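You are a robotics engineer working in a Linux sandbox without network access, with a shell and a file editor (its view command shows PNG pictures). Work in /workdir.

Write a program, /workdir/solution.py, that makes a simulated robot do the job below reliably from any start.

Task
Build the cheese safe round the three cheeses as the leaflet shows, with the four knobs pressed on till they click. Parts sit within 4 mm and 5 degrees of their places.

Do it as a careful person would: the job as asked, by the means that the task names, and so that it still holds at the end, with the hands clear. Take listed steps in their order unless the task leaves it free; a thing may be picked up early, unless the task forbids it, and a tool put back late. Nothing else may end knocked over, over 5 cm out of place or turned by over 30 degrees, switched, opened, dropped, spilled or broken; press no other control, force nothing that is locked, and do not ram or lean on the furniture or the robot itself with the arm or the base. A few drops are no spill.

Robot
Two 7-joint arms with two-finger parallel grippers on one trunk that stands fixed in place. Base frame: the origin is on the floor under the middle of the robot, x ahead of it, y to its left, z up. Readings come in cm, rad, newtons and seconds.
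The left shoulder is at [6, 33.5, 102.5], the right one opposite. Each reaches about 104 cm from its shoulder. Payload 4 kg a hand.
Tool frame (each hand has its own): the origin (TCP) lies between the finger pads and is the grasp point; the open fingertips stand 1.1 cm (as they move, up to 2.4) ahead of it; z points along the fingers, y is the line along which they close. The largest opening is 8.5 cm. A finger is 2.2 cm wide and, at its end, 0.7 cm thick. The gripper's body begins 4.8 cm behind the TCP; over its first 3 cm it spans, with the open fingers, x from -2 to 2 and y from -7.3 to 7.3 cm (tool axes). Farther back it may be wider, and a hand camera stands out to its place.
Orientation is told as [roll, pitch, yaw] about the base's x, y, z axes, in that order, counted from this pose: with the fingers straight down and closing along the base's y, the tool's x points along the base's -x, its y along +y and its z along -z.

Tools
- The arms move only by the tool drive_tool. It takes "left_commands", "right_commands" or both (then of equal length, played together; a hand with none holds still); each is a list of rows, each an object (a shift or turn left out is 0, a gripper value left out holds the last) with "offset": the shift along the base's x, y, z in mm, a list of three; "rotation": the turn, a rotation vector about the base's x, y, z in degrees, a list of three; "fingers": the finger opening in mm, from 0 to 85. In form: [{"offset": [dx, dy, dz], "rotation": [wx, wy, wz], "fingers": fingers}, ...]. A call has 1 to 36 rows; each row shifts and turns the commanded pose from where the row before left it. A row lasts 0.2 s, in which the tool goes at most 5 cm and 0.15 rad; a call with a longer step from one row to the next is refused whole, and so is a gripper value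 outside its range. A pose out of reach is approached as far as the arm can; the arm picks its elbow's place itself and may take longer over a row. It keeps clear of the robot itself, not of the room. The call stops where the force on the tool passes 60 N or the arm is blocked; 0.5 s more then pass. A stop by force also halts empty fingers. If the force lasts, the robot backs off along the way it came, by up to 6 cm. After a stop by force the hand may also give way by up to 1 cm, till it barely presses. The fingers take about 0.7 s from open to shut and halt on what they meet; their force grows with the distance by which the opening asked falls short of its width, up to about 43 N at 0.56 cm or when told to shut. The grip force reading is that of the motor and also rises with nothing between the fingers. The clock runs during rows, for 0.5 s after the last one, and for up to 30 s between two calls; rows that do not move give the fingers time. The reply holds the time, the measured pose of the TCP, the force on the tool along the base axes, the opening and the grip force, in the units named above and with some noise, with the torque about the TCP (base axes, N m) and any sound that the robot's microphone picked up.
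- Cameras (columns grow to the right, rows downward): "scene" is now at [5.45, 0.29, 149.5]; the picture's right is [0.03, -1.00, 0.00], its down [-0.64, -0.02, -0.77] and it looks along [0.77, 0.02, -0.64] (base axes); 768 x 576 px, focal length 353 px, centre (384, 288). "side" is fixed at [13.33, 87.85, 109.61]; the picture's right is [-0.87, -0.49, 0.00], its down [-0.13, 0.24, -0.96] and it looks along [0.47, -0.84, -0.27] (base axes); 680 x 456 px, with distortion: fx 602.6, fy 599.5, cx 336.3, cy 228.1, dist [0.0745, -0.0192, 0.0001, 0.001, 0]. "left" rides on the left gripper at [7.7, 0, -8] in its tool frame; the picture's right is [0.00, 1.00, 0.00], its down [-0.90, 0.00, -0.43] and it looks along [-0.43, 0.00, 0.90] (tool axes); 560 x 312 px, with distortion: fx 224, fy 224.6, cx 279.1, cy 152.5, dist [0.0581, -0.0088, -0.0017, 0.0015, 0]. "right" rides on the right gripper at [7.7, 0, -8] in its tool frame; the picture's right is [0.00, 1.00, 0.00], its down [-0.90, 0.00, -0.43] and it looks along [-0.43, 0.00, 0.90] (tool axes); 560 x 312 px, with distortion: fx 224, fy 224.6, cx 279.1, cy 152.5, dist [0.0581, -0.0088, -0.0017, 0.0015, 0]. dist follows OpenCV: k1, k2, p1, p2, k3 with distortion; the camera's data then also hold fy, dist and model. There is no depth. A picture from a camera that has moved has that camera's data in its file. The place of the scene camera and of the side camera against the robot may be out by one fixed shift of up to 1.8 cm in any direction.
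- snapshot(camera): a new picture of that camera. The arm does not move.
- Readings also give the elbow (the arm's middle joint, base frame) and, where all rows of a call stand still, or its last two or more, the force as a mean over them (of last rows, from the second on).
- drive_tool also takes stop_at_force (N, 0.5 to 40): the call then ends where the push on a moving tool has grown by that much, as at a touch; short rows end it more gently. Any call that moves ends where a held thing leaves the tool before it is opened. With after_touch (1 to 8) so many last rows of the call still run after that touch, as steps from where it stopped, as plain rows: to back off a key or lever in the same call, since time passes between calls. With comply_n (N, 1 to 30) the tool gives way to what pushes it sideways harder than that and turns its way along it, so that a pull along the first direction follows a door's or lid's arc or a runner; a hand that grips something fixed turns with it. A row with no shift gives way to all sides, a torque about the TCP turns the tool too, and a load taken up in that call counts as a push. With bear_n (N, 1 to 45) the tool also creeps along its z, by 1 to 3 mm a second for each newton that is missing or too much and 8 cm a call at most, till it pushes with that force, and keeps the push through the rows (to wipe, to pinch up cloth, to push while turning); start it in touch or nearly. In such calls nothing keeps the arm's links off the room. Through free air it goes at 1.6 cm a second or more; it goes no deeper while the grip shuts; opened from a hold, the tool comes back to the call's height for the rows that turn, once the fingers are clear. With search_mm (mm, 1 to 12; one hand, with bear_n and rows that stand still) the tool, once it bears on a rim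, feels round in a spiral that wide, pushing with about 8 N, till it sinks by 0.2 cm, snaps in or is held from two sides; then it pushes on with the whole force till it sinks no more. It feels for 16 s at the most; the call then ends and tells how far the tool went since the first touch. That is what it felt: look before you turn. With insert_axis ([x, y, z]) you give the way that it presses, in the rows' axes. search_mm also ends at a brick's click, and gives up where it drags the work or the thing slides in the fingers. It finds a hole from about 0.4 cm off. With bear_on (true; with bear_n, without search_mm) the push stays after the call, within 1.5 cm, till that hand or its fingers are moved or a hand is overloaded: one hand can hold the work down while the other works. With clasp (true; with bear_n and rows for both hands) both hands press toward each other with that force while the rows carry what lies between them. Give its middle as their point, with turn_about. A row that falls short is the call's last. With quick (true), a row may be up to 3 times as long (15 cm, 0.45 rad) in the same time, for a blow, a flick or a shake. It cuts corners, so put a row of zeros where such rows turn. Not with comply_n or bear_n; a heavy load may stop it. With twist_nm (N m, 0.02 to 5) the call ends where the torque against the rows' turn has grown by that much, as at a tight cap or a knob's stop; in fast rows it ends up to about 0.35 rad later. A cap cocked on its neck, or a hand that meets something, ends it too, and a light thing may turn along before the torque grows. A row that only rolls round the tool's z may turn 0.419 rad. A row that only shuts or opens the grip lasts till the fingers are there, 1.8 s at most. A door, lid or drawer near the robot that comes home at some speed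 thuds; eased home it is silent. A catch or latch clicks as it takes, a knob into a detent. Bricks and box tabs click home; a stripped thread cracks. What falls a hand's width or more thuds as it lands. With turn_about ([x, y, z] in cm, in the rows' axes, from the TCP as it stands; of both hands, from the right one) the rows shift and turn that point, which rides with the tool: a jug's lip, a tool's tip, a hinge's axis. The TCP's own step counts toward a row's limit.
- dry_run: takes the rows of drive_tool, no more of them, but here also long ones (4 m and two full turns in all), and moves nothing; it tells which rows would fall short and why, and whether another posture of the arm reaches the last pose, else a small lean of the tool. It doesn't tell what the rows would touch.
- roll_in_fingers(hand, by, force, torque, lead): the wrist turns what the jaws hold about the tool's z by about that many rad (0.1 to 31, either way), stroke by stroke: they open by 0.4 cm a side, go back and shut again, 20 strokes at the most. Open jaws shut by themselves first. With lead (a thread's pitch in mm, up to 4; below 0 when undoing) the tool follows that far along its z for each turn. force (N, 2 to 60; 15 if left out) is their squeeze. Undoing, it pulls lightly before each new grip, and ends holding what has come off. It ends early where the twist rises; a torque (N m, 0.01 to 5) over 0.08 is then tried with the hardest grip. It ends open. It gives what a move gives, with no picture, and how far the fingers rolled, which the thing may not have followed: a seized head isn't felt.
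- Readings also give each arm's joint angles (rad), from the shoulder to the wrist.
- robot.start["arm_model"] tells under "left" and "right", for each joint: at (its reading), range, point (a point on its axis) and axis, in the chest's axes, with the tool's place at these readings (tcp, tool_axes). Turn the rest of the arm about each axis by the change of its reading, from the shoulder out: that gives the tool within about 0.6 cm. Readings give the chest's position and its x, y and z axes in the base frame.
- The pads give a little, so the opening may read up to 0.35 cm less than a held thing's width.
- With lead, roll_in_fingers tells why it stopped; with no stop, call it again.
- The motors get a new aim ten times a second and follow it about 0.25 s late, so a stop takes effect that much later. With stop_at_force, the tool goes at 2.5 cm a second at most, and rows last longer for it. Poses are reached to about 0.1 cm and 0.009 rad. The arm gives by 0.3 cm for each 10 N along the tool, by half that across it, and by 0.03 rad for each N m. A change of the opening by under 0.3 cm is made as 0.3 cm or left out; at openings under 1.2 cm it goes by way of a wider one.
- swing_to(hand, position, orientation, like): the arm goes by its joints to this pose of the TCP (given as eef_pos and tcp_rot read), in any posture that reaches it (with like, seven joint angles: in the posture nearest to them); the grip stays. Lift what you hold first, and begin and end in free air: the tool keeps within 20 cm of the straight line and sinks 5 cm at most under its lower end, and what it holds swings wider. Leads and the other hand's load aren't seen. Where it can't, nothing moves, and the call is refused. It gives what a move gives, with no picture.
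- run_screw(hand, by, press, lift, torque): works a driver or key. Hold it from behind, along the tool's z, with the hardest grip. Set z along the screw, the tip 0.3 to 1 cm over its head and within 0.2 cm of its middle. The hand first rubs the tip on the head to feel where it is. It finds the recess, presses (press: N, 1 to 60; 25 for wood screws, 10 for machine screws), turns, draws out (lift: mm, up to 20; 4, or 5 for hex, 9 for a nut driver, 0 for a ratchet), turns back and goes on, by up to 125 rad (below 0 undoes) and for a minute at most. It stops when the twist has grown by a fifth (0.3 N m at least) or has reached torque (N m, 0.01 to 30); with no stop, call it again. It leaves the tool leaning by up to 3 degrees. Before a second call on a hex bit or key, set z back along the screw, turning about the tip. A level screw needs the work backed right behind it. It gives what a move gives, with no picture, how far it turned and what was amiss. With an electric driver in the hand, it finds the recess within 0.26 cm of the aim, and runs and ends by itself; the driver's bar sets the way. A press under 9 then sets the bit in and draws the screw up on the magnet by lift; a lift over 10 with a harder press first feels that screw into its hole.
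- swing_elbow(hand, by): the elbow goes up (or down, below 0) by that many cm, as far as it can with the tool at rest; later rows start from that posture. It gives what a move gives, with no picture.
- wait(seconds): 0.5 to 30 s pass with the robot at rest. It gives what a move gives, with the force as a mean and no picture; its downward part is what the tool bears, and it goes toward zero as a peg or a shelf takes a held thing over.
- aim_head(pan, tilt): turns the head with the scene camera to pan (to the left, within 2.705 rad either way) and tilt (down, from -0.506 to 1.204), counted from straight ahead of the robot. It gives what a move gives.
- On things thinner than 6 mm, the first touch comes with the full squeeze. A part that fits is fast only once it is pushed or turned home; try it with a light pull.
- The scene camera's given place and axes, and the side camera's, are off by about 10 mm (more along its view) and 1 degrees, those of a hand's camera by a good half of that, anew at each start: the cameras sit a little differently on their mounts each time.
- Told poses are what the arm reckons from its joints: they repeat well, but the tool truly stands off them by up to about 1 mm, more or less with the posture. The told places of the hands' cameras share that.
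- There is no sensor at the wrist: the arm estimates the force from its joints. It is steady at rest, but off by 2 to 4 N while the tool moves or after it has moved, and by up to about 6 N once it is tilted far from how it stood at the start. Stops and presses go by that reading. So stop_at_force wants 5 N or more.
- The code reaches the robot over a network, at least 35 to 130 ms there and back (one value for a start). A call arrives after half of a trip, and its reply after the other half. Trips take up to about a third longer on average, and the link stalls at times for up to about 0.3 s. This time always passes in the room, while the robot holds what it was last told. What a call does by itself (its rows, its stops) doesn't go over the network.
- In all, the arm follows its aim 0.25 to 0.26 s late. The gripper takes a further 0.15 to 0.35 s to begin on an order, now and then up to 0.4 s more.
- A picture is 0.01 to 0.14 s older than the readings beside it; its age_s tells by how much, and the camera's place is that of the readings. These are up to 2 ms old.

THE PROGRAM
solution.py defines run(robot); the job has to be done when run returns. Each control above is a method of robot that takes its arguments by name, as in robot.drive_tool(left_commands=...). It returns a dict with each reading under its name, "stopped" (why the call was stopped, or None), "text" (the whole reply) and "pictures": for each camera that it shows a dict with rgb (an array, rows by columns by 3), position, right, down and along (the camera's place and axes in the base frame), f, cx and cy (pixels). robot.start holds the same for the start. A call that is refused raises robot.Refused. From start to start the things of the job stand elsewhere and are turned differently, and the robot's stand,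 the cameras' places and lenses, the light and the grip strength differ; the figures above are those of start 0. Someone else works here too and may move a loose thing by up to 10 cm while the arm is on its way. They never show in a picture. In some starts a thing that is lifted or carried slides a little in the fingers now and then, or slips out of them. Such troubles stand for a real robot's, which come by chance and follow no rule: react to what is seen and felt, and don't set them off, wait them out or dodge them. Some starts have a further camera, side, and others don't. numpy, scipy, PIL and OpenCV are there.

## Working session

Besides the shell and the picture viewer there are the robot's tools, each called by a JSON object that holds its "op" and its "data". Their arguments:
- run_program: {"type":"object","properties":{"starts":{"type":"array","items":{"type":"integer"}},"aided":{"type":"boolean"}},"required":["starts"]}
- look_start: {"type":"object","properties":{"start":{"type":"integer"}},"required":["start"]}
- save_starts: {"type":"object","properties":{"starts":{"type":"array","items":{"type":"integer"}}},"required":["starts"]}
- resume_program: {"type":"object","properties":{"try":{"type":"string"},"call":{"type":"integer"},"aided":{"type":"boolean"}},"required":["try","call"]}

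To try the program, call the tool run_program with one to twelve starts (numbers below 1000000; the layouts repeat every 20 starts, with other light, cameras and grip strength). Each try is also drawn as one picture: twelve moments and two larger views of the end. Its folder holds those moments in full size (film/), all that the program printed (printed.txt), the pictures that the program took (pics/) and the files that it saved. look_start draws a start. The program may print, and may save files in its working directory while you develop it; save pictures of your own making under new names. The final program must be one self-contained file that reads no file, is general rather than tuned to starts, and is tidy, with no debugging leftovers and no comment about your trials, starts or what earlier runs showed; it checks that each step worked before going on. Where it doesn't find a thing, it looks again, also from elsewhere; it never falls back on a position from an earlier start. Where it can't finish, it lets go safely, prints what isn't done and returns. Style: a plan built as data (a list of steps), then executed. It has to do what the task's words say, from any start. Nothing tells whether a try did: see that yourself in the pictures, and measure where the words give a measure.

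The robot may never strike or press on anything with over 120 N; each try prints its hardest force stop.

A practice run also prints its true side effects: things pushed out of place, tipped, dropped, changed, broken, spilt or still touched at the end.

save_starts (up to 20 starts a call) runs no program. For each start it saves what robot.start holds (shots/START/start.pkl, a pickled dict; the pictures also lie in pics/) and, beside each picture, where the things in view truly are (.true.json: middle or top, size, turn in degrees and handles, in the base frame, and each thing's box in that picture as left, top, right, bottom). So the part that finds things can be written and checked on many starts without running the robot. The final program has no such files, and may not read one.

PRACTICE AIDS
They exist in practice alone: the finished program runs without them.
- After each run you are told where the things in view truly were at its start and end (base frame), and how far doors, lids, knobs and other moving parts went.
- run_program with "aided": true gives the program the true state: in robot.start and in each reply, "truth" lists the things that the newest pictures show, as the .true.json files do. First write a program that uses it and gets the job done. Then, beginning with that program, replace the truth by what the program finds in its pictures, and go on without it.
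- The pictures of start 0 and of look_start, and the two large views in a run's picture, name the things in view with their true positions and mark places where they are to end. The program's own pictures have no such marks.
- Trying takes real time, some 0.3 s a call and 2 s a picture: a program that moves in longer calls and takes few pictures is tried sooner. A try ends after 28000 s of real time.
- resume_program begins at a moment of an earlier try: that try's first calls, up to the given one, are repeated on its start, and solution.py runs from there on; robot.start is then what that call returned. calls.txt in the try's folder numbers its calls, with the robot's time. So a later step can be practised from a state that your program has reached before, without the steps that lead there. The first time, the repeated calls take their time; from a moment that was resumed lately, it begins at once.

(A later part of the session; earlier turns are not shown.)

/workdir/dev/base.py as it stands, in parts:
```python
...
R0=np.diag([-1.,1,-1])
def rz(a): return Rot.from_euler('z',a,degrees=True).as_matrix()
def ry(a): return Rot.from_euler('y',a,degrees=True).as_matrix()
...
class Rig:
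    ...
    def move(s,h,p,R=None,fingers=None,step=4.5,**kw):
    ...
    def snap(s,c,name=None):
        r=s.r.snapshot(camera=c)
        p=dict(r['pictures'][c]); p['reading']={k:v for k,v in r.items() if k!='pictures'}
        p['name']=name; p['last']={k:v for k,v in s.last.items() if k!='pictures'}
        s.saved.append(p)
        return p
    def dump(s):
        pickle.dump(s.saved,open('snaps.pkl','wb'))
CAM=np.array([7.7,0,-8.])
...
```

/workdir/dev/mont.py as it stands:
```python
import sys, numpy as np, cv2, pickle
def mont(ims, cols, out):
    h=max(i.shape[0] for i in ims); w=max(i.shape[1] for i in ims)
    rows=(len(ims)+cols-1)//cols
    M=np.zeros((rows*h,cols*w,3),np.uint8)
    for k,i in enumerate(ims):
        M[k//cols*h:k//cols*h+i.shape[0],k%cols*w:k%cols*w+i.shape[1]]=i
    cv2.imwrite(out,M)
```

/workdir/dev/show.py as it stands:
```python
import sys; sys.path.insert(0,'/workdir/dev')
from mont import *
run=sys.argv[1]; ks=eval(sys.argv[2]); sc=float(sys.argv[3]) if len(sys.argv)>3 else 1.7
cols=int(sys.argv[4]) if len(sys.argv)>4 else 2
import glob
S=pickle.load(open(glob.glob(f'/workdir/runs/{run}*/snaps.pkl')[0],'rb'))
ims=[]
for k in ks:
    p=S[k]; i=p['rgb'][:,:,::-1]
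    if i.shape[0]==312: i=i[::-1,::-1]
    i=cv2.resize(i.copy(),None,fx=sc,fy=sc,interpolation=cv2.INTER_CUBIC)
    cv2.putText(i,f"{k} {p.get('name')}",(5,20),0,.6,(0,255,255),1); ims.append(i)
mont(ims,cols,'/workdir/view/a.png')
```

```bash
cd /workdir; cut -c1-330 runs/007_start4/printed.txt; python3 -c "
import cv2,numpy as np,pickle
for s in range(40):
    st=pickle.load(open(f'shots/{s}/start.pkl','rb'))
    o=[]
    for c in ('left','right'):
        g=cv2.cvtColor(st['pictures'][c]['rgb'],cv2.COLOR_RGB2GRAY).astype(np.float32)
        m=lambda s_:np.percentile(np.hypot(cv2.Sobel(cv2.GaussianBlur(g,(0,0),s_),-1,1,0),cv2.Sobel(cv2.GaussianBlur(g,(0,0),s_),-1,0,1)),99.7)
        o.append((round(float(m(.3)/m(2)),2),int(g.mean()),round(float(np.median(np.abs(g-cv2.blur(g,(3,3))))),2)))
    print(s,o,'side' in st['pictures'],st['pictures']['left']['f'],st['pictures']['left']['rgb'].shape[:2],st['pictures']['left']['dist'][:2])
"
```

```text
move left [ 45  30 103] -> [44.93, 30.01, 103.01] [-0.002, -0.005, 0.0] None []
move right [80.89 -5.78 87.3 ] -> [80.9, -5.94, 87.37] [-0.005, -0.487, 0.035] None []
move right [80.89 -5.78 75.9 ] -> [80.9, -5.74, 75.86] [0.002, -0.49, 0.033] None []
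clock: 6.5
left_eef_pos: [45.02, 29.96, 102.98]
left_tcp_rot: [0.002, -0.002, 0.002]
left_force: [-2.3, -1.0, 0.7]
left_moment: [0.1, -0.35, 0.06]
left_width: 8.52
left_grip_force: 0.0
left_joint angles: [-0.48, 0.297, -0.73, 1.644, 0.206, 1.279, 2.852]
left_elbow: [16.19, 39.09, 142.8]
right_eef_pos: [80.9, -5.74, 75.86]
right_tcp_rot: [0.002, -0.49, 0.033]
right_force: [1.5, 0.9, 0.1]
right_moment: [-0.14, 0.0, -0.07]
right_width: 8.52
right_grip_force: 0.0
right_joint angles: [0.127, 1.328, -0.888, 0.902, 1.361, 0.923, 2.133]
right_elbow: [46.5, -28.58, 113.12]
right joints allow a turn about the tool's z of: [6.109, -0.873]
chest position: [0.01, 0.02, 102.47]
chest axes: [[1.0, 0.0, 0.0], [0.0, 1.0, 0.0], [0.0, 0.0, 1.0]]
head pan, tilt: [-0.061, 0.803]
move right [78.89 -5.85 75.9 ] -> [79.06, -5.91, 76.22] [0.001, -0.496, 0.032] None []
[2.1, 0.9, 2.0]
move right [76.9  -5.92 75.9 ] -> [77.08, -5.96, 76.19] [0.007, -0.492, 0.035] None []
[6.0, 0.9, 6.5]
move right [74.9  -5.99 75.9 ] -> [74.89, -5.98, 75.85] [-0.005, -0.482, 0.035] None []
[6.0, 0.6, 5.4]
move right [72.9  -6.06 75.9 ] -> [72.84, -6.08, 75.77] [0.0, -0.487, 0.035] None []
[5.2, 0.3, 4.3]
move right [70.9  -6.13 75.9 ] -> [70.74, -6.07, 75.8] [0.0, -0.487, 0.035] None []
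[5.4, -0.5, 4.0]
move right [68.9 -6.2 75.9] -> [68.93, -6.21, 75.87] [0.002, -0.487, 0.035] None []
[4.0, 1.5, 5.2]
move right [70.9  -6.13 75.9 ] -> [70.69, -5.98, 75.63] [-0.002, -0.492, 0.037] None []
move right [70.9  -6.13 89.3 ] -> [70.91, -6.12, 89.21] [0.002, -0.487, 0.037] None []
{'stopped': None, 'text': 'right hand would fall short: row 1 (row 1: joint 4 at its end (1 is at the shoulder); short by 6.9 cm and 0.0 rad; no clear posture reaches the last pose from here; it does with the tool turned by [0.349, -0.367, 0.175] rad about the base axes)', 'right hand would fall short': 'row 1 (row 1: joint 4 at
{'stopped': None, 'text': 'right hand would fall short: row 1 (row 1: joint 7 at its end (1 is at the shoulder); short by 0.0 cm and 2.059 rad; no clear posture reaches the last pose from here)', 'right hand would fall short': 'row 1 (row 1: joint 7 at its end (1 is at the shoulder); short by 0.0 cm and 2.059 rad; no clear postu
0 [(1.97, 114, 0.78), (2.03, 117, 0.89)] True 224.0 (312, 560) [ 0.0581 -0.0088]
1 [(1.67, 137, 1.11), (2.13, 120, 0.89)] True 224.0 (312, 560) [ 0.0581 -0.0088]
2 [(2.33, 104, 1.44), (1.85, 110, 0.56)] True 224.0 (312, 560) [ 0.0581 -0.0088]
3 [(1.99, 135, 0.89), (2.08, 137, 0.89)] True 224.0 (312, 560) [ 0.0581 -0.0088]
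4 [(2.46, 113, 0.67), (2.18, 101, 0.56)] True 224.0 (312, 560) [ 0.0581 -0.0088]
5 [(1.99, 116, 1.33), (1.98, 156, 1.0)] True 224.0 (312, 560) [ 0.0581 -0.0088]
6 [(2.59, 127, 0.67), (2.4, 112, 0.89)] True 224.0 (312, 560) [ 0.0581 -0.0088]
7 [(2.05, 119, 1.11), (2.6, 125, 1.11)] True 224.0 (312, 560) [ 0.0581 -0.0088]
8 [(2.37, 112, 0.56), (2.16, 109, 0.56)] True 224.0 (312, 560) [ 0.0581 -0.0088]
9 [(1.83, 124, 1.0), (2.3, 184, 0.78)] True 224.0 (312, 560) [ 0.0581 -0.0088]
10 [(2.33, 107, 0.78), (1.89, 97, 0.89)] True 224.0 (312, 560) [ 0.0581 -0.0088]
11 [(2.62, 129, 0.78), (2.33, 116, 1.22)] True 224.0 (312, 560) [ 0.0581 -0.0088]
12 [(2.16, 143, 0.78), (1.99, 112, 0.78)] True 224.0 (312, 560) [ 0.0581 -0.0088]
13 [(2.76, 118, 1.22), (2.51, 121, 0.67)] True 224.0 (312, 560) [ 0.0581 -0.0088]
14 [(2.55, 148, 1.33), (2.1, 140, 0.89)] True 224.0 (312, 560) [ 0.0581 -0.0088]
15 [(2.27, 118, 0.67), (2.77, 108, 1.22)] True 224.0 (312, 560) [ 0.0581 -0.0088]
16 [(2.26, 140, 0.78), (2.39, 140, 0.67)] True 224.0 (312, 560) [ 0.0581 -0.0088]
17 [(2.14, 163, 1.11), (2.2, 140, 1.33)] True 224.0 (312, 560) [ 0.0581 -0.0088]
18 [(1.98, 96, 0.78), (2.16, 116, 1.22)] True 224.0 (312, 560) [ 0.0581 -0.0088]
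19 [(2.13, 120, 1.0), (2.3, 120, 1.11)] True 224.0 (312, 560) [ 0.0581 -0.0088]
20 [(2.34, 119, 1.33), (2.65, 124, 0.78)] True 224.0 (312, 560) [ 0.0581 -0.0088]
21 [(2.16, 124, 1.11), (1.91, 126, 0.67)] True 224.0 (312, 560) [ 0.0581 -0.0088]
22 [(2.4, 129, 1.33), (1.87, 138, 1.11)] True 224.0 (312, 560) [ 0.0581 -0.0088]
23 [(2.42, 129, 0.78), (2.54, 123, 1.11)] True 224.0 (312, 560) [ 0.0581 -0.0088]
24 [(2.56, 124, 0.89), (2.23, 94, 1.33)] True 224.0 (312, 560) [ 0.0581 -0.0088]
25 [(2.17, 115, 0.67), (2.16, 118, 0.67)] True 224.0 (312, 560) [ 0.0581 -0.0088]
26 [(2.72, 140, 0.67), (2.28, 110, 0.67)] True 224.0 (312, 560) [ 0.0581 -0.0088]
27 [(2.71, 148, 1.56), (1.94, 115, 1.22)] True 224.0 (312, 560) [ 0.0581 -0.0088]
28 [(2.02, 126, 0.78), (2.06, 112, 0.56)] True 224.0 (312, 560) [ 0.0581 -0.0088]
29 [(2.29, 117, 1.33), (2.16, 123, 0.56)] True 224.0 (312, 560) [ 0.0581 -0.0088]
30 [(1.81, 132, 1.0), (2.18, 110, 0.56)] True 224.0 (312, 560) [ 0.0581 -0.0088]
31 [(2.72, 114, 0.89), (2.57, 120, 1.33)] True 224.0 (312, 560) [ 0.0581 -0.0088]
32 [(1.86, 168, 0.56), (2.18, 141, 0.78)] True 224.0 (312, 560) [ 0.0581 -0.0088]
33 [(2.0, 145, 0.78), (2.16, 148, 0.89)] True 224.0 (312, 560) [ 0.0581 -0.0088]
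34 [(2.69, 127, 1.11), (2.32, 117, 1.44)] True 224.0 (312, 560) [ 0.0581 -0.0088]
35 [(1.96, 122, 1.0), (2.42, 144, 0.78)] True 224.0 (312, 560) [ 0.0581 -0.0088]
36 [(2.66, 118, 1.11), (2.42, 113, 0.56)] True 224.0 (312, 560) [ 0.0581 -0.0088]
37 [(2.31, 157, 0.89), (1.67, 138, 0.67)] True 224.0 (312, 560) [ 0.0581 -0.0088]
38 [(2.09, 124, 1.0), (1.95, 133, 0.67)] True 224.0 (312, 560) [ 0.0581 -0.0088]
39 [(2.71, 111, 0.67), (2.48, 123, 0.78)] True 224.0 (312, 560) [ 0.0581 -0.0088]
```

```bash
cd /workdir
python3 -c "
import cv2
i=cv2.imread('shots/31/pics/000_scene.png')[80:260,260:500]
cv2.imwrite('view/a.png',cv2.resize(i,None,fx=3,fy=3,interpolation=cv2.INTER_CUBIC))
"
```

```text
(no output)
```

View /workdir/view/a.png

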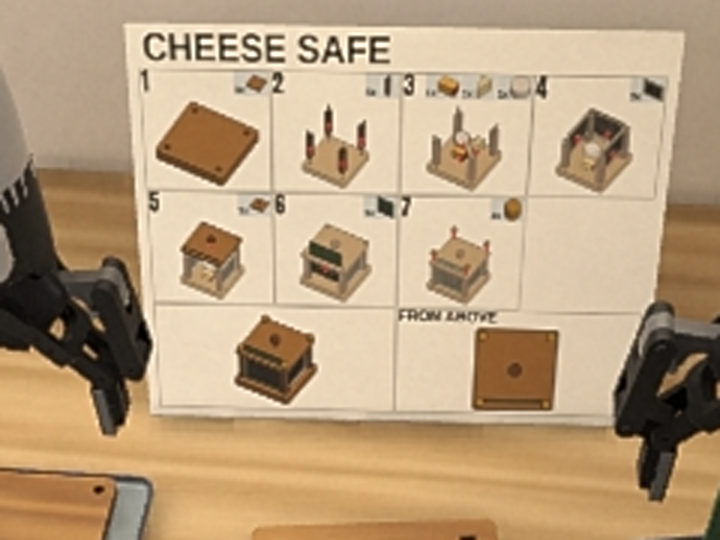

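```bash
cd /workdir; cat > dev/e4.py <<'E'
def onz(p,u,v,z):
    d=(u-p['cx'])/p['f']*p['right']+(v-p['cy'])/p['f']*p['down']+p['along']
    return p['position']+d*(z-p['position'][2])/d[2]
def run(robot):
    g=Rig(robot)
    sc=robot.start['pictures']['scene']
    BL=onz(sc,310,217.7,74); BR=onz(sc,470.7,221.7,74)
    e=(BR-BL)/np.linalg.norm(BR-BL); back=np.cross([0,0,1],e); c=(BL+BR)/2
    up=back*np.sin(np.radians(28))+np.array([0,0,np.cos(np.radians(28))])
    n=np.cross(e,up); print(BL,BR,n)
    yaw=np.degrees(np.arctan2(back[1],back[0]))
    def P(u,v): return c+e*(u-.5)*42+up*(1-v)*29.7
    g.move('right',[45,-35,105])
    R=rz(yaw)@ry(-70)@R0
    for (u,v) in [(0.62,0.28),(0.86,0.28),(0.38,0.28),(0.14,0.56),(0.73,0.6)]:
      for j in range(4):
        t=P(u,v)
        eye=t+n*10.8-up*(3.5+0.43*j)+e*0.37*(j%2)
        g.move('left',eye-R@CAM,R)
        g.last=robot.wait(seconds=0.5)
        g.snap('left','leaf')
    g.move('left',[55,15,103],R0)
    for k in range(4):
        r=robot.wait(seconds=0.5); print(r['left_eef_pos'],r['left_tcp_rot'],r['left_force'])
    for k in range(6):
        s=(-1)**k
        r=robot.drive_tool(left_commands=[{'offset':[-40*s,20*s,-10*s],'rotation':[0,0,5*s]}]*3); print('mv',r['clock'],r['left_eef_pos'],r['left_tcp_rot'],r['left_force'])
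        for j in range(2):
            r=robot.wait(seconds=0.5); print('   ',r['clock'],r['left_eef_pos'],r['left_tcp_rot'],r['left_force'])
    for k in range(8):
        s=1 if k<4 else -1
        r=robot.drive_tool(left_commands=[{'offset':[0.5*s,0,0]}]); print('small',r['clock'],r['left_eef_pos'],r['left_tcp_rot'],r['left_force'])
    g.dump()
E
cat dev/base.py dev/e4.py > solution.py
```

```text
(no output)
```

{"op": "run_program", "data": {"starts": [31]}}

```text
start 31: the program ran to its end; ended at 83 s after 92 calls; force stops 0; side effects: none; picture: runs/008_start31/film.png
truly, at the start (base frame, cm): cheese safe floor middle [53.2, 5.3, 75.3], turned -82.0 degrees; grooved post middle [43.8, -21.0, 81.4], turned -78.0 degrees; grooved post middle [44.9, -26.1, 81.4], turned 12.0 degrees; grooved post middle [46.0, -31.2, 81.4], turned -78.0 degrees; grooved post middle [47.0, -36.3, 81.4], turned 12.0 degrees; gauze panel middle [51.4, -27.4, 79.3], turned -78.0 degrees; gauze panel middle [55.3, -26.6, 79.3], turned -78.0 degrees; gauze panel middle [59.2, -25.8, 79.3], turned -78.0 degrees; sliding gauze door middle [63.4, -24.9, 81.1], turned -78.0 degrees; small camembert middle [41.0, 44.0, 75.7], turned 1.0 degrees; blue cheese wedge middle [41.1, 36.2, 76.0], turned 1.0 degrees; waxed gouda block middle [41.2, 29.3, 75.7], turned 1.0 degrees; cheese safe roof middle [56.8, 36.9, 76.5], turned -89.0 degrees; brass knob middle [37.8, -22.3, 75.4], turned -78.0 degrees; brass knob middle [38.8, -27.3, 75.4], turned -78.0 degrees; brass knob middle [39.9, -32.4, 75.4], turned -78.0 degrees
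truly, at the end (base frame, cm): cheese safe floor middle [53.2, 5.3, 75.3], turned -82.0 degrees; grooved post middle [43.8, -21.0, 81.4], turned -78.0 degrees; grooved post middle [44.9, -26.1, 81.4], turned 12.0 degrees; grooved post middle [46.0, -31.2, 81.4], turned -78.0 degrees; grooved post middle [47.0, -36.3, 81.4], turned 12.0 degrees; gauze panel middle [51.4, -27.4, 79.3], turned -78.0 degrees; gauze panel middle [55.3, -26.6, 79.3], turned -78.0 degrees; gauze panel middle [59.2, -25.8, 79.3], turned -78.0 degrees; sliding gauze door middle [63.4, -24.9, 81.1], turned -78.0 degrees; small camembert middle [41.0, 44.0, 75.7], turned 1.0 degrees; blue cheese wedge middle [41.1, 36.2, 76.0], turned 1.0 degrees; waxed gouda block middle [41.2, 29.3, 75.7], turned 1.0 degrees; cheese safe roof middle [56.8, 36.9, 76.5], turned -89.0 degrees; brass knob middle [37.8, -22.3, 75.4], turned -78.0 degrees; brass knob middle [38.8, -27.3, 75.4], turned -78.0 degrees; brass knob middle [39.9, -32.4, 75.4], turned -78.0 degrees
8 -2.35 90.97] -> [83.46, -2.36, 90.91] [0.007, -1.216, 0.063] None []
move left [83.3  -2.74 90.59] -> [83.36, -2.74, 90.59] [0.005, -1.225, 0.068] None []
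move left [83.08 -2.38 90.21] -> [83.03, -2.36, 90.26] [-0.021, -1.225, 0.082] None []
move left [82.9  -2.76 89.83] -> [82.94, -2.74, 89.79] [0.005, -1.217, 0.059] None []
move left [ 55  15 103] -> [54.94, 14.91, 102.98] [0.002, -0.005, -0.002] None []
[54.95, 14.92, 102.95] [0.003, -0.003, 0.0] [-0.7, 0.3, -0.2]
[54.95, 14.93, 102.96] [0.003, -0.003, 0.0] [-0.8, 0.4, -0.2]
[54.95, 14.92, 102.96] [0.003, -0.003, 0.0] [-0.9, 0.3, -0.2]
[54.95, 14.92, 102.96] [0.003, -0.003, 0.0] [-0.8, 0.3, -0.2]
mv 56.6 [42.95, 21.01, 99.96] [0.005, -0.004, 0.262] [0.4, 0.2, -0.6]
    57.7 [42.95, 21.01, 99.97] [0.005, 0.0, 0.26] [0.4, 0.1, -0.6]
    58.8 [42.95, 21.01, 99.97] [0.005, 0.0, 0.26] [0.3, 0.2, -0.5]
mv 60.0 [54.91, 14.96, 102.87] [0.007, 0.007, 0.0] [0.8, 0.4, -0.1]
    61.1 [54.93, 14.96, 102.95] [0.007, 0.002, -0.002] [0.6, 0.7, 1.2]
    62.2 [54.93, 14.96, 102.95] [0.007, 0.002, -0.002] [0.6, 0.7, 1.0]
mv 63.4 [42.94, 20.94, 99.94] [0.004, -0.004, 0.257] [-3.3, 0.3, -0.8]
    64.5 [42.96, 20.95, 99.95] [0.006, -0.002, 0.26] [-2.4, 1.1, -1.1]
    65.5 [42.96, 20.95, 99.95] [0.006, -0.002, 0.26] [-2.3, 1.2, -1.1]
mv 66.7 [54.91, 14.95, 102.9] [0.004, 0.005, 0.0] [-0.1, 0.3, -1.5]
    67.8 [54.9, 14.97, 102.91] [0.004, -0.002, -0.002] [-0.1, 0.1, -0.1]
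    68.9 [54.9, 14.97, 102.9] [0.004, -0.002, -0.002] [-0.1, 0.1, -0.1]
mv 70.8 [43.03, 20.9, 100.01] [0.002, -0.003, 0.259] [-0.2, -1.1, -0.7]
    71.9 [43.02, 20.9, 100.0] [0.002, -0.003, 0.259] [-0.3, -1.1, -0.7]
    73.0 [43.02, 20.9, 100.0] [0.002, -0.003, 0.259] [-0.4, -1.2, -0.9]
mv 74.2 [54.96, 14.93, 102.9] [0.002, 0.005, 0.002] [-1.0, -0.8, -0.1]
    75.3 [54.98, 14.89, 102.99] [0.002, 0.0, 0.002] [-0.1, -0.9, 0.4]
    76.4 [54.99, 14.88, 102.98] [0.002, 0.0, 0.002] [-0.1, -0.9, 0.4]
small 77.9 [54.99, 14.98, 102.97] [0.002, 0.0, 0.002] [0.6, -1.1, 0.9]
small 78.7 [55.0, 14.97, 102.96] [0.002, 0.0, 0.002] [0.7, -1.1, 0.9]
small 79.5 [55.08, 14.99, 102.95] [0.002, 0.0, 0.002] [-0.4, -1.4, 0.6]
small 80.3 [55.08, 14.99, 102.96] [0.002, 0.0, 0.002] [-0.3, -1.5, 0.6]
small 81.0 [55.08, 14.99, 102.96] [0.002, 0.0, 0.002] [-0.3, -1.4, 0.7]
small 81.8 [55.08, 14.99, 102.96] [0.002, 0.0, 0.002] [-0.4, -1.5, 0.6]
small 82.6 [54.98, 14.97, 102.97] [0.002, 0.0, 0.002] [-0.2, -0.6, 0.2]
small 83.4 [54.99, 14.96, 102.96] [0.002, 0.0, 0.002] [-0.3, -0.7, 0.3]
```

```bash
cd /workdir; python3 dev/show.py 008 '[0,4,8,12]'; head -8 runs/008_start31/printed.txt
```

```text
[76.86207165 28.36827379 74.        ] [ 79.72526213 -14.40570589  74.        ] [-0.88097613 -0.05897049  0.46947156]
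move right [ 45 -35 105] -> [44.98, -35.03, 104.97] [0.005, 0.0, 0.002] None []
move left [87.62  2.55 99.36] -> [87.5, 2.52, 99.33] [0.0, -1.22, 0.065] None []
move left [87.44  2.17 98.98] -> [87.5, 2.24, 98.94] [0.002, -1.223, 0.07] None []
move left [87.22  2.53 98.6 ] -> [87.18, 2.49, 98.61] [0.002, -1.223, 0.061] None []
move left [87.04  2.14 98.22] -> [87.1, 2.06, 98.31] [-0.002, -1.216, 0.072] None []
move left [88.29 -7.5  99.36] -> [88.23, -7.56, 99.38] [0.009, -1.222, 0.065] None []
move left [88.12 -7.89 98.98] -> [88.1, -7.84, 98.93] [0.005, -1.224, 0.066] None []
```

View /workdir/view/a.png

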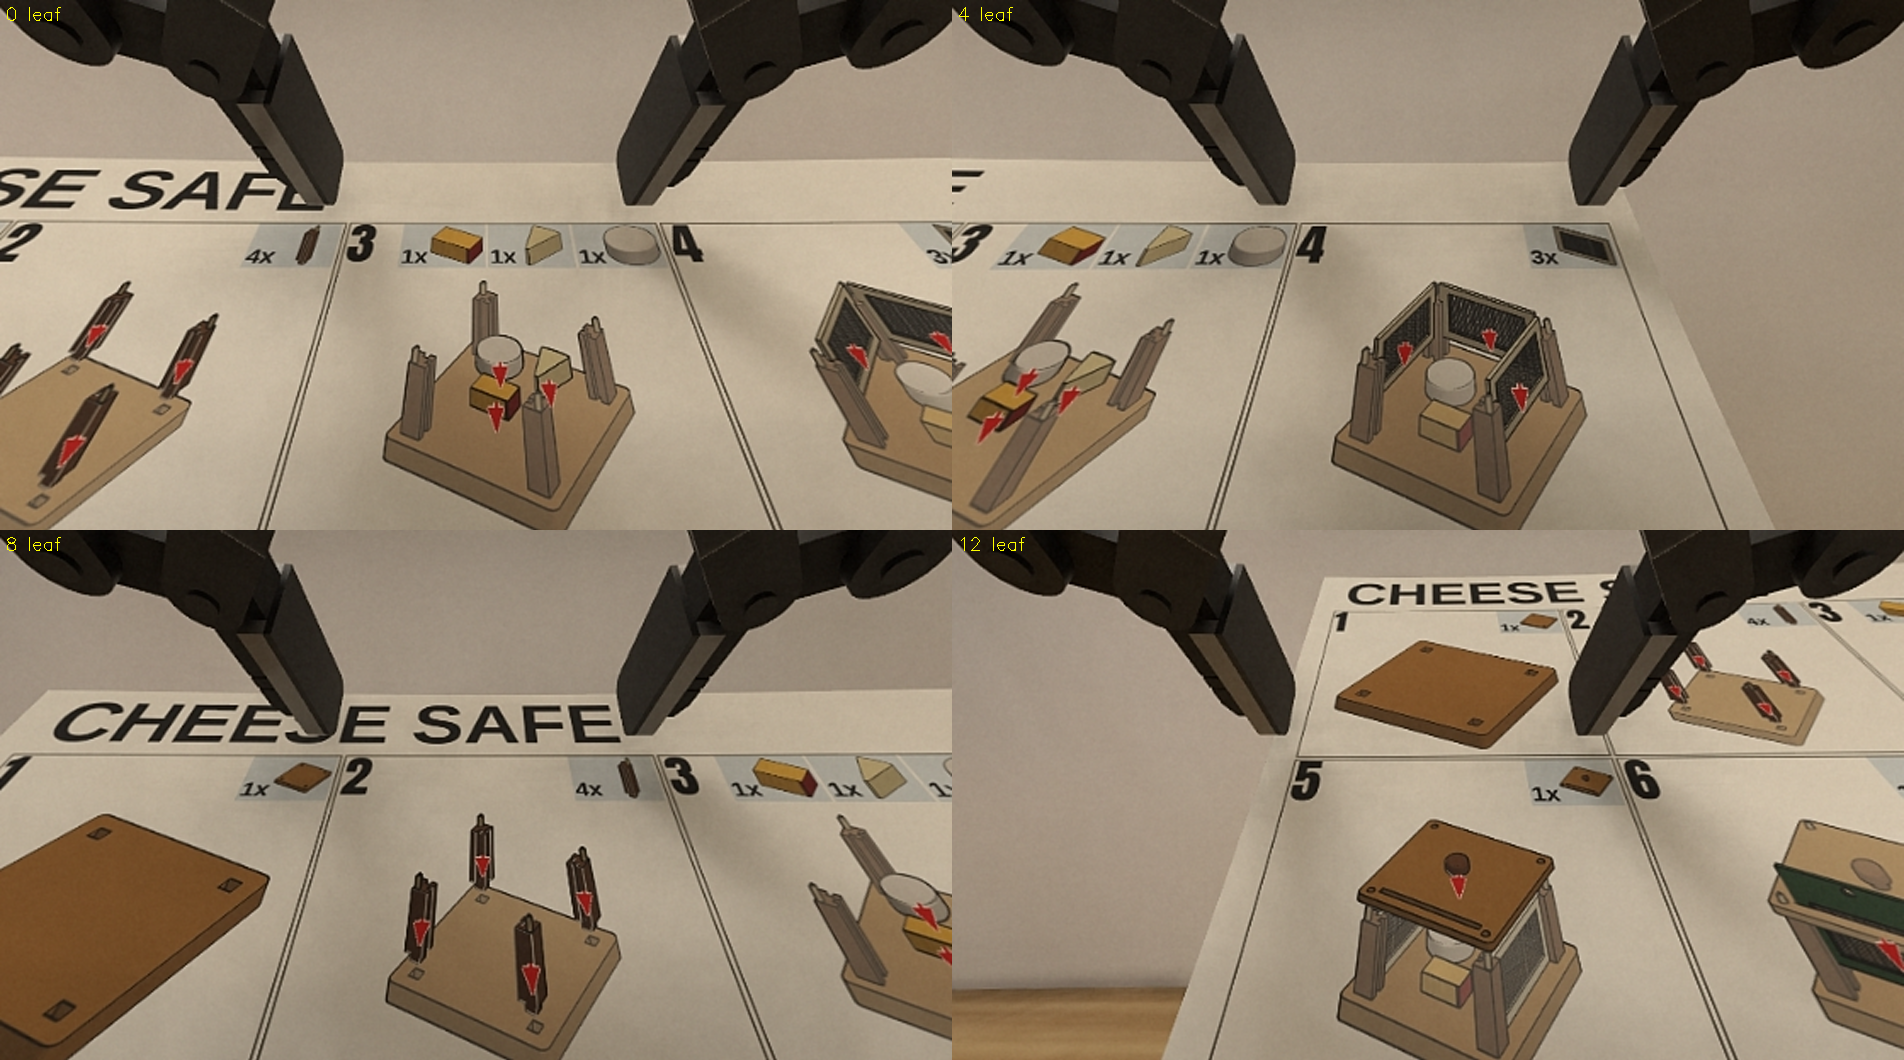

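```bash
cd /workdir; cat > dev/leaf.py <<'E'
import numpy as np, cv2, pickle
from scipy.optimize import least_squares
S=pickle.load(open('runs/008_start31/snaps.pkl','rb'))
BL=np.array([76.862,28.368,74]);BR=np.array([79.725,-14.406,74])
e=(BR-BL)/np.linalg.norm(BR-BL); back=np.cross([0,0,1],e); c=(BL+BR)/2
up=back*np.sin(np.radians(28))+np.array([0,0,np.cos(np.radians(28))])
def rect(p,u,v,s=100,W=9,H=8):
    t=c+e*(u-.5)*42+up*(1-v)*29.7
    X,Y=np.meshgrid((np.arange(W*s)/s-W/2),(np.arange(H*s)/s-H/2))
    P=t+X[...,None]*e-Y[...,None]*up-p['position']
    Pc=P@np.array([p['right'],p['down'],p['along']]).T
    K=np.array([[p['f'],0,p['cx']],[0,p['fy'],p['cy']],[0,0,1.]])
    uv=cv2.projectPoints(Pc.reshape(-1,3),np.zeros(3),np.zeros(3),K,np.array(p['dist']))[0].reshape(*X.shape,2).astype(np.float32)
    return cv2.remap(p['rgb'][:,:,::-1].astype(np.float32),uv,None,cv2.INTER_LANCZOS4)
for name,k,u,v in (('3',0,.62,.29),('4',4,.86,.29),('5',12,.14,.57)):
    ims=[rect(S[k+j],u,v) for j in range(4)]
    g0=cv2.cvtColor(ims[0],cv2.COLOR_BGR2GRAY); acc=[ims[0]]
    m=np.zeros(g0.shape,np.uint8); m[150:620,180:720]=1
    for i in ims[1:]:
        Wm=np.eye(3,dtype=np.float32)
        _,Wm=cv2.findTransformECC(g0,cv2.cvtColor(i,cv2.COLOR_BGR2GRAY),Wm,cv2.MOTION_HOMOGRAPHY,(3,200,1e-7),m,5)
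        acc.append(cv2.warpPerspective(i,Wm,g0.shape[::-1],flags=cv2.INTER_CUBIC|cv2.WARP_INVERSE_MAP))
    a=np.mean(acc,0); a=a+0.8*(a-cv2.GaussianBlur(a,(0,0),4))
    cv2.imwrite(f'view/leaf{name}.png',cv2.resize(np.clip(a*1.3,0,255).astype(np.uint8)[60:760,120:780],None,fx=1.6,fy=1.6,interpolation=cv2.INTER_CUBIC))
E
python3 dev/leaf.py
```

```text
(no output)
```

View /workdir/view/leaf3.png

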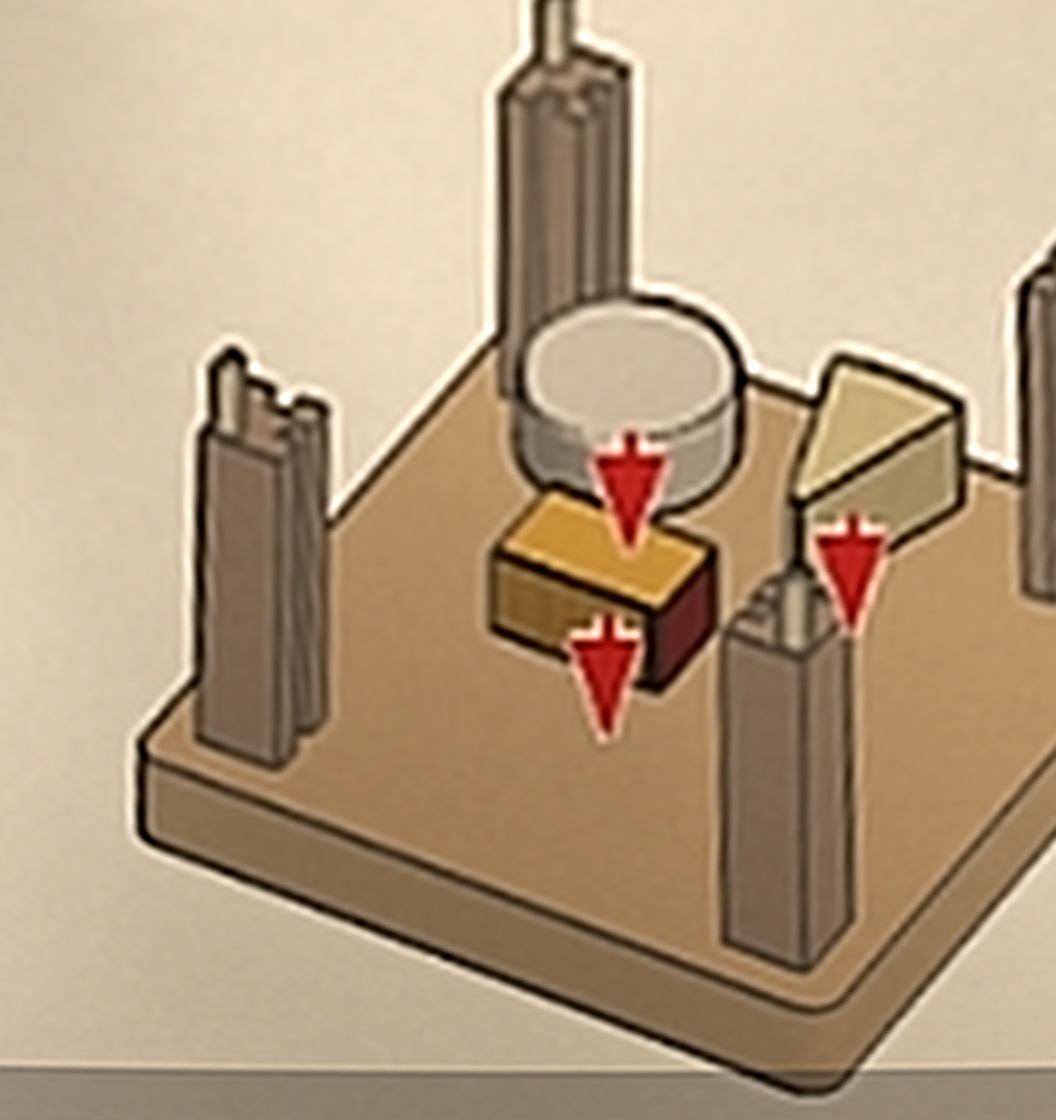

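View /workdir/view/leaf4.png

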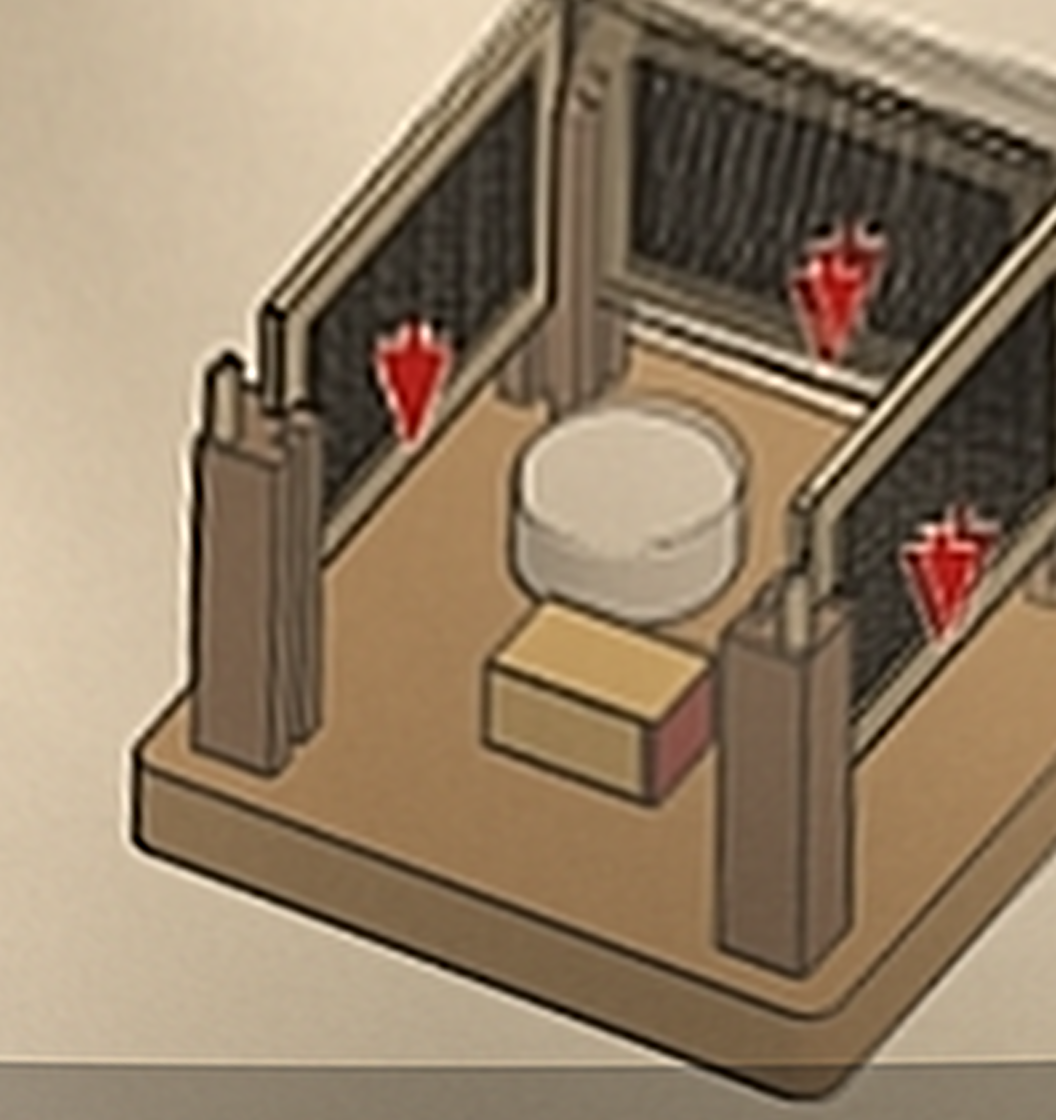

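```bash
cd /workdir; cat > dev/leaf2.py <<'E'
exec(open('dev/leaf.py').read().split("for name,k")[0])
from scipy.ndimage import map_coordinates
from scipy.optimize import minimize
# floor frame: X right, Y back, z up from the floor top; work in the old crop's pixel units
def crop(k,u,v):
    a=rect(S[k],u,v,s=160,W=12,H=10)   # centre (960,800)
    return a
def fitcam(P,uv):
    A=np.c_[P,np.ones(len(P))]
    return np.linalg.lstsq(A,uv,rcond=None)[0]
def seg(a,b,n=20,t0=.08,t1=.92): return np.linspace(np.array(a,float),np.array(b,float),101)[int(t0*100):int(t1*100):max(1,100//n)]
off=np.array([960-(450-120)*1.6,800-(400-60)*1.6])
def proj(M,P):
    h=np.c_[P,np.ones(len(P))]@M.T; return h[:,:2]/h[:,2:]
def cost(g,uv): return map_coordinates(g,[uv[:,1],uv[:,0]],order=1)
res={}
for name,k,u,v in (('3',0,.62,.29),('4',4,.86,.29)):
  for j in range(4):
    im=crop(k+j,u,v); g=cv2.cvtColor(im,cv2.COLOR_BGR2GRAY); g=np.log(np.maximum(g,5))
    if j==0:
        g0=g; im0=im
    else:
        m=np.zeros(g.shape,np.uint8); m[500:1300,550:1600]=1
        Wm=np.eye(3,dtype=np.float32); Wm[:2,2]=cv2.phaseCorrelate(g0[500:1300,550:1600],g[500:1300,550:1600])[0]
        _,Wm=cv2.findTransformECC(cv2.GaussianBlur(g0,(0,0),8),cv2.GaussianBlur(g,(0,0),8),Wm,cv2.MOTION_HOMOGRAPHY,(3,100,1e-7),m,5)
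        _,Wm=cv2.findTransformECC(g0,g,Wm,cv2.MOTION_HOMOGRAPHY,(3,100,1e-7),m,5)
        im0=im0+cv2.warpPerspective(im,Wm,g0.shape[::-1],flags=cv2.INTER_CUBIC|cv2.WARP_INVERSE_MAP)
  im=im0/4; np.save(f'/tmp/leaf{name}.npy',im)
  cv2.imwrite(f'view/leaf{name}.png',np.clip(im*1.3,0,255).astype(np.uint8)[150:1400,500:1700])
print(off)
E
python3 dev/leaf2.py
```

```text
Traceback (most recent call last):
  File "/workdir/dev/leaf2.py", line 25, in <module>
    _,Wm=cv2.findTransformECC(cv2.GaussianBlur(g0,(0,0),8),cv2.GaussianBlur(g,(0,0),8),Wm,cv2.MOTION_HOMOGRAPHY,(3,100,1e-7),m,5)
         ~~~~~~~~~~~~~~~~~~~~^^^^^^^^^^^^^^^^^^^^^^^^^^^^^^^^^^^^^^^^^^^^^^^^^^^^^^^^^^^^^^^^^^^^^^^^^^^^^^^^^^^^^^^^^^^^^^^^^^^^
cv2.error: OpenCV(4.12.0) /io/opencv/modules/video/src/ecc.cpp:589: error: (-7:Iterations do not converge) The algorithm stopped before its convergence. The correlation is going to be minimized. Images may be uncorrelated or non-overlapped in function 'findTransformECC'
```

View /workdir/view/leaf3.png

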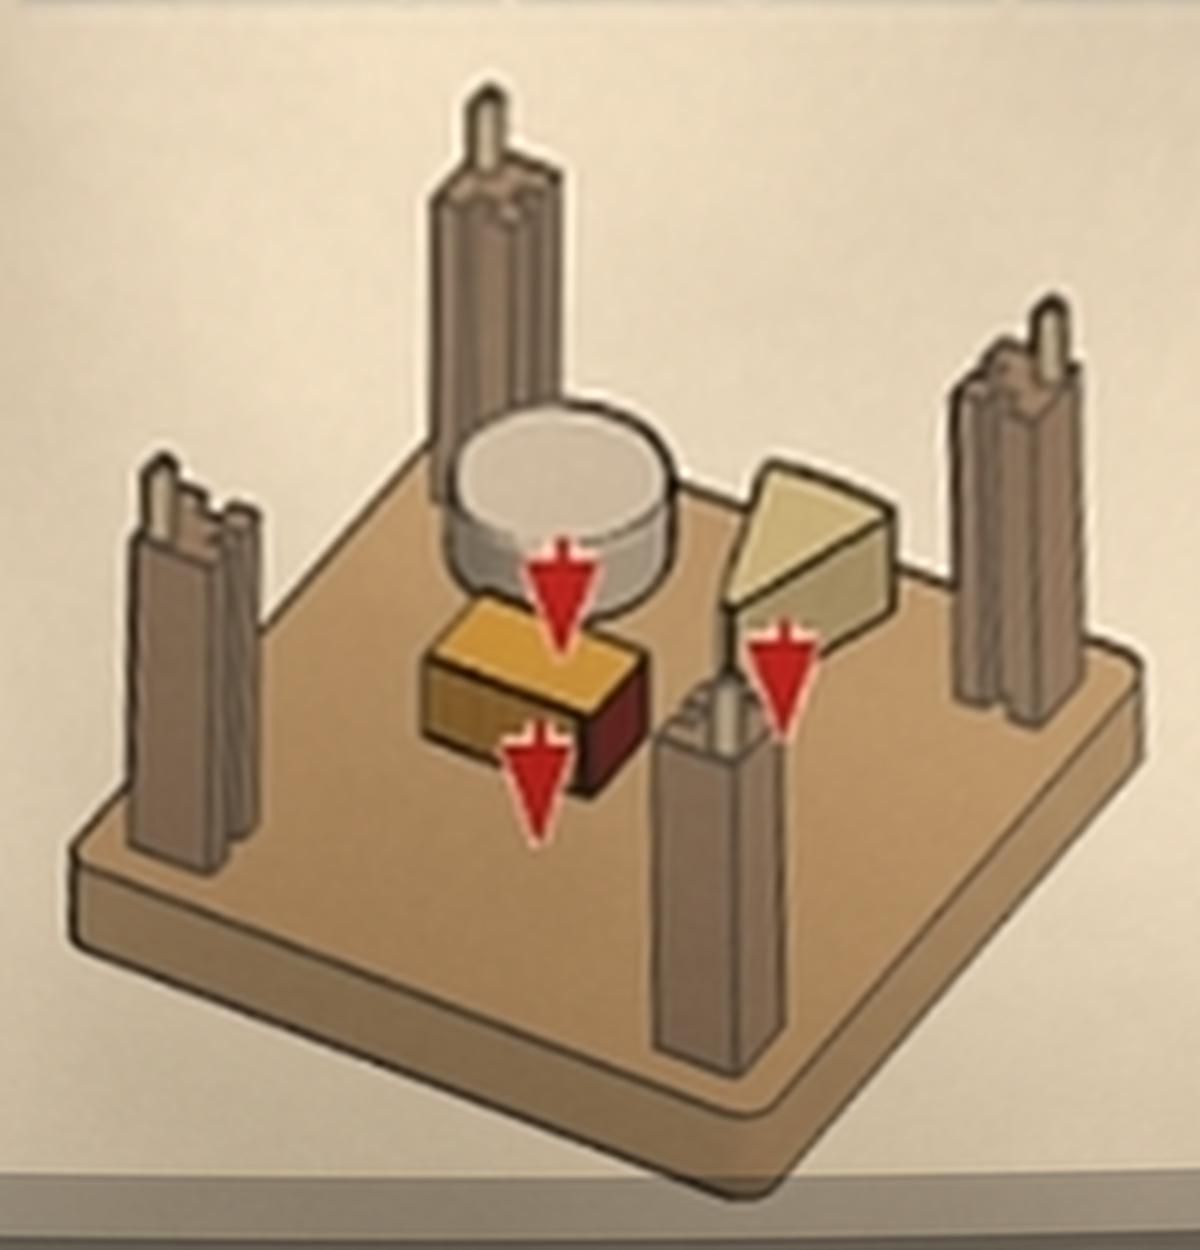

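```bash
cd /workdir; cat > dev/leaf3.py <<'E'
exec(open('dev/leaf.py').read().split("for name,k")[0])
from scipy.ndimage import map_coordinates
from scipy.optimize import minimize
def seg(a,b,n=12): return np.linspace(np.array(a,float),np.array(b,float),n+2)[1:-1]
def proj(m,P):
    M=np.r_[m[:8],m[8:11]*1e-3,1].reshape(3,4); h=np.c_[P,np.ones(len(P))]@M.T; return h[:,:2]/h[:,2:]
def floor(s,hb,w=1.1):
    L=[((-8,-9.5,0),(8,-9.5,0)),((-8,-9.5,0),(0,-9.5,0)),((9.5,-8,0),(9.5,8,0)),((9.5,-8,0),(9.5,0,0)),((-9.5,.5,0),(-9.5,7,0)),((-8,-9.5,-2.6),(5,-9.5,-2.6)),((9.5,-5,-2.6),(9.5,8,-2.6))]
    for cx,cy in ((-s,-s),(s,-s)):
        L+=[((cx-w,cy-w,0),(cx+w,cy-w,0)),((cx-w,cy-w,hb),(cx+w,cy-w,hb)),((cx-w,cy-w,0),(cx-w,cy-w,hb)),((cx+w,cy-w,0),(cx+w,cy-w,hb))]
    L+=[((s+w,-s-w,0),(s+w,-s+w,0)),((s+w,-s+w,0),(s+w,-s+w,hb*.6))]
    return L
def floor3(s,hb,w=1.1):
    return floor(s,hb)+[((s+w,s-w,0),(s+w,s+w,0)),((s+w,s-w,0),(s+w,s-w,hb)),((s+w,s+w,0),(s+w,s+w,hb)),((s-w,s-w,0),(s-w,s-w,hb)),((-s-w,s-w,3),(-s-w,s-w,hb)),((-s+w,s+w,3),(-s+w,s+w,hb)),((-2.5,9.5,0),(-1,9.5,0)),((3.2,9.5,0),(4.2,9.5,0))]
def gouda(x,y,z,a):
    R=np.array([[np.cos(a),-np.sin(a),0],[np.sin(a),np.cos(a),0],[0,0,1]]); f=lambda p:R@np.array(p)+[x,y,z]
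    A,B,H=2.3,1.4,2.6
    return [(f(p),f(q)) for p,q in (((-A,-B,H),(A,-B,H)),((A,-B,H),(A,B,H)),((-A,-B,H),(-A,B,H)),((-A,-B,0),(-A,-B,H)),((A,-B,0),(A,-B,H)),((A,-B,0),(A,B,0)),((-A,-B,0),(-1,-B,0)))]
def cam(x,y,z,r=2.7):
    t=np.radians(np.arange(0,361,15)); P=np.c_[x+r*np.cos(t),y+r*np.sin(t),0*t+z+2.6]
    return list(zip(P[:-1],P[1:]))
def wedge(x,y,z,a):
    R=np.array([[np.cos(a),-np.sin(a),0],[np.sin(a),np.cos(a),0],[0,0,1]]); f=lambda p:R@np.array(p)+[x,y,z]
    A,B,H=1.8,2.6,3.2
    return [(f(p),f(q)) for p,q in (((-.15,-B,H),(-A,B-.25,H)),((.15,-B,H),(A,B-.25,H)),((-A,B-.25,H),(0,B,H)),((A,B-.25,H),(0,B,H)),((A,B-.25,0),(A,B-.25,H)))]
def pts(L): return np.vstack([seg(*l) for l in L])
def refine(g,fn,x0,sc):
    x=np.array(x0,float); sc=np.array(sc,float)
    for sg in (8,4,2):
        G=cv2.GaussianBlur(g,(0,0),sg)-cv2.GaussianBlur(g,(0,0),sg+8)
        def c(d):
            uv=fn(x+d*sc); return map_coordinates(G,[uv[:,1],uv[:,0]],order=1).mean()
        x=x+minimize(c,np.zeros(len(x)),method='Powell',options={'xtol':1e-2,'direc':np.eye(len(x))*.3}).x*sc
    return x
s=7.2;w=1.1;hb=10
C=[((-s-w,-s-w,0),(130,848)),((-s+w,-s-w,0),(212,875)),((-s-w,-s-w,hb),(135,540)),((-s+w,-s-w,hb),(212,567)),((s-w,-s-w,0),(655,1048)),((s+w,-s-w,0),(738,1076)),((s+w,-s+w,0),(785,1027)),((s-w,-s-w,hb),(657,738)),((s+w,-s-w,hb),(738,762)),((s-w,s-w,0),(957,697)),((s+w,s-w,0),(1035,727)),((s+w,s+w,0),(1083,678)),((s-w,s-w,hb),(955,393)),((s+w,s-w,hb),(1033,421)),((s+w,s+w,hb),(1079,372)),((-s-w,s-w,hb),(435,200)),((-s+w,s-w,hb),(515,228)),((-s+w,s+w,hb),(562,177))]
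P=np.array([c_[0] for c_ in C]); U=np.array([c_[1] for c_ in C],float)
r=least_squares(lambda m:(proj(m,P)-U).ravel(),np.r_[36,21,0,600,13,-23,-31,770,0,0,0]); m0=r.x; print(np.abs(r.fun).max())
out=[]
for name,k,u,v in (('3',0,.62,.29),('4',4,.86,.29),('4',5,.86,.29)):
    im=np.load('/tmp/leaf3.npy')[150:1400,500:1700] if name=='3' else rect(S[k],u,v,s=160,W=12,H=10)[150:1400,500:1700]
    g=np.log(np.maximum(cv2.cvtColor(im,cv2.COLOR_BGR2GRAY),5))
    if name=='3':
        x=refine(g,lambda x:proj(x[:11],pts(floor3(*x[11:]))),np.r_[m0,s,hb],[.3,.3,.3,3]*2+[.3]*3+[.05,.1]); m3=m=x[:11]; s,hb=x[11:]; print('s,hb',s,hb,m.round(2)); g3=g
    else:
        d=cv2.phaseCorrelate(g3[700:1150,50:850].astype(np.float64),g[700:1150,50:850].astype(np.float64))[0]
        m=m3.copy(); m[3]+=d[0]; m[7]+=d[1]
        m=np.r_[refine(g,lambda x:proj(np.r_[x,m3[8:]],pts(floor(s,hb))),m[:8],[.3,.3,.3,3]*2),m3[8:]]
    z=3.5 if name=='3' else 0
    L=floor3(s,hb)
    for fn,x0,sc in ((gouda,[0,-3,0],[.1,.1,.02]),(cam,[-2.8,2.7],[.1,.1]))+(((wedge,[3,2.7,0],[.1,.1,.02]),) if name=='3' else ()):
        x=refine(g,lambda x:proj(m,pts(fn(x[0],x[1],z,*x[2:]))),x0,sc); print(name,fn.__name__,x.round(3),'z',z); L=L+fn(x[0],x[1],z,*x[2:])
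    o=np.clip(im*1.3,0,255).astype(np.uint8).copy()
    for a,b in L:
        q=proj(m,np.array([a,b])).round().astype(int); cv2.line(o,tuple(q[0]),tuple(q[1]),(255,255,0),2)
    out.append(o)
cv2.imwrite('view/a.png',cv2.resize(np.hstack(out[:2]),None,fx=.6,fy=.6,interpolation=cv2.INTER_AREA))
E
python3 dev/leaf3.py
```

```text
3.585187587359428
s,hb 7.179732544846473 9.99656520636701 [ 3.6020e+01  2.1460e+01  1.1000e-01  6.0727e+02  1.3410e+01 -2.3510e+01
 -3.0570e+01  7.5982e+02 -6.2000e-01  7.9000e-01  4.1000e-01]
3 gouda [ 0.031 -3.423 -0.061] z 3.5
3 cam [-2.727  2.447] z 3.5
3 wedge [3.42  2.361 0.007] z 3.5
4 gouda [ 0.043 -3.522 -0.033] z 0
4 cam [-2.681  2.18 ] z 0
4 gouda [-0.145 -3.373 -0.026] z 0
4 cam [-3.23   2.647] z 0
```

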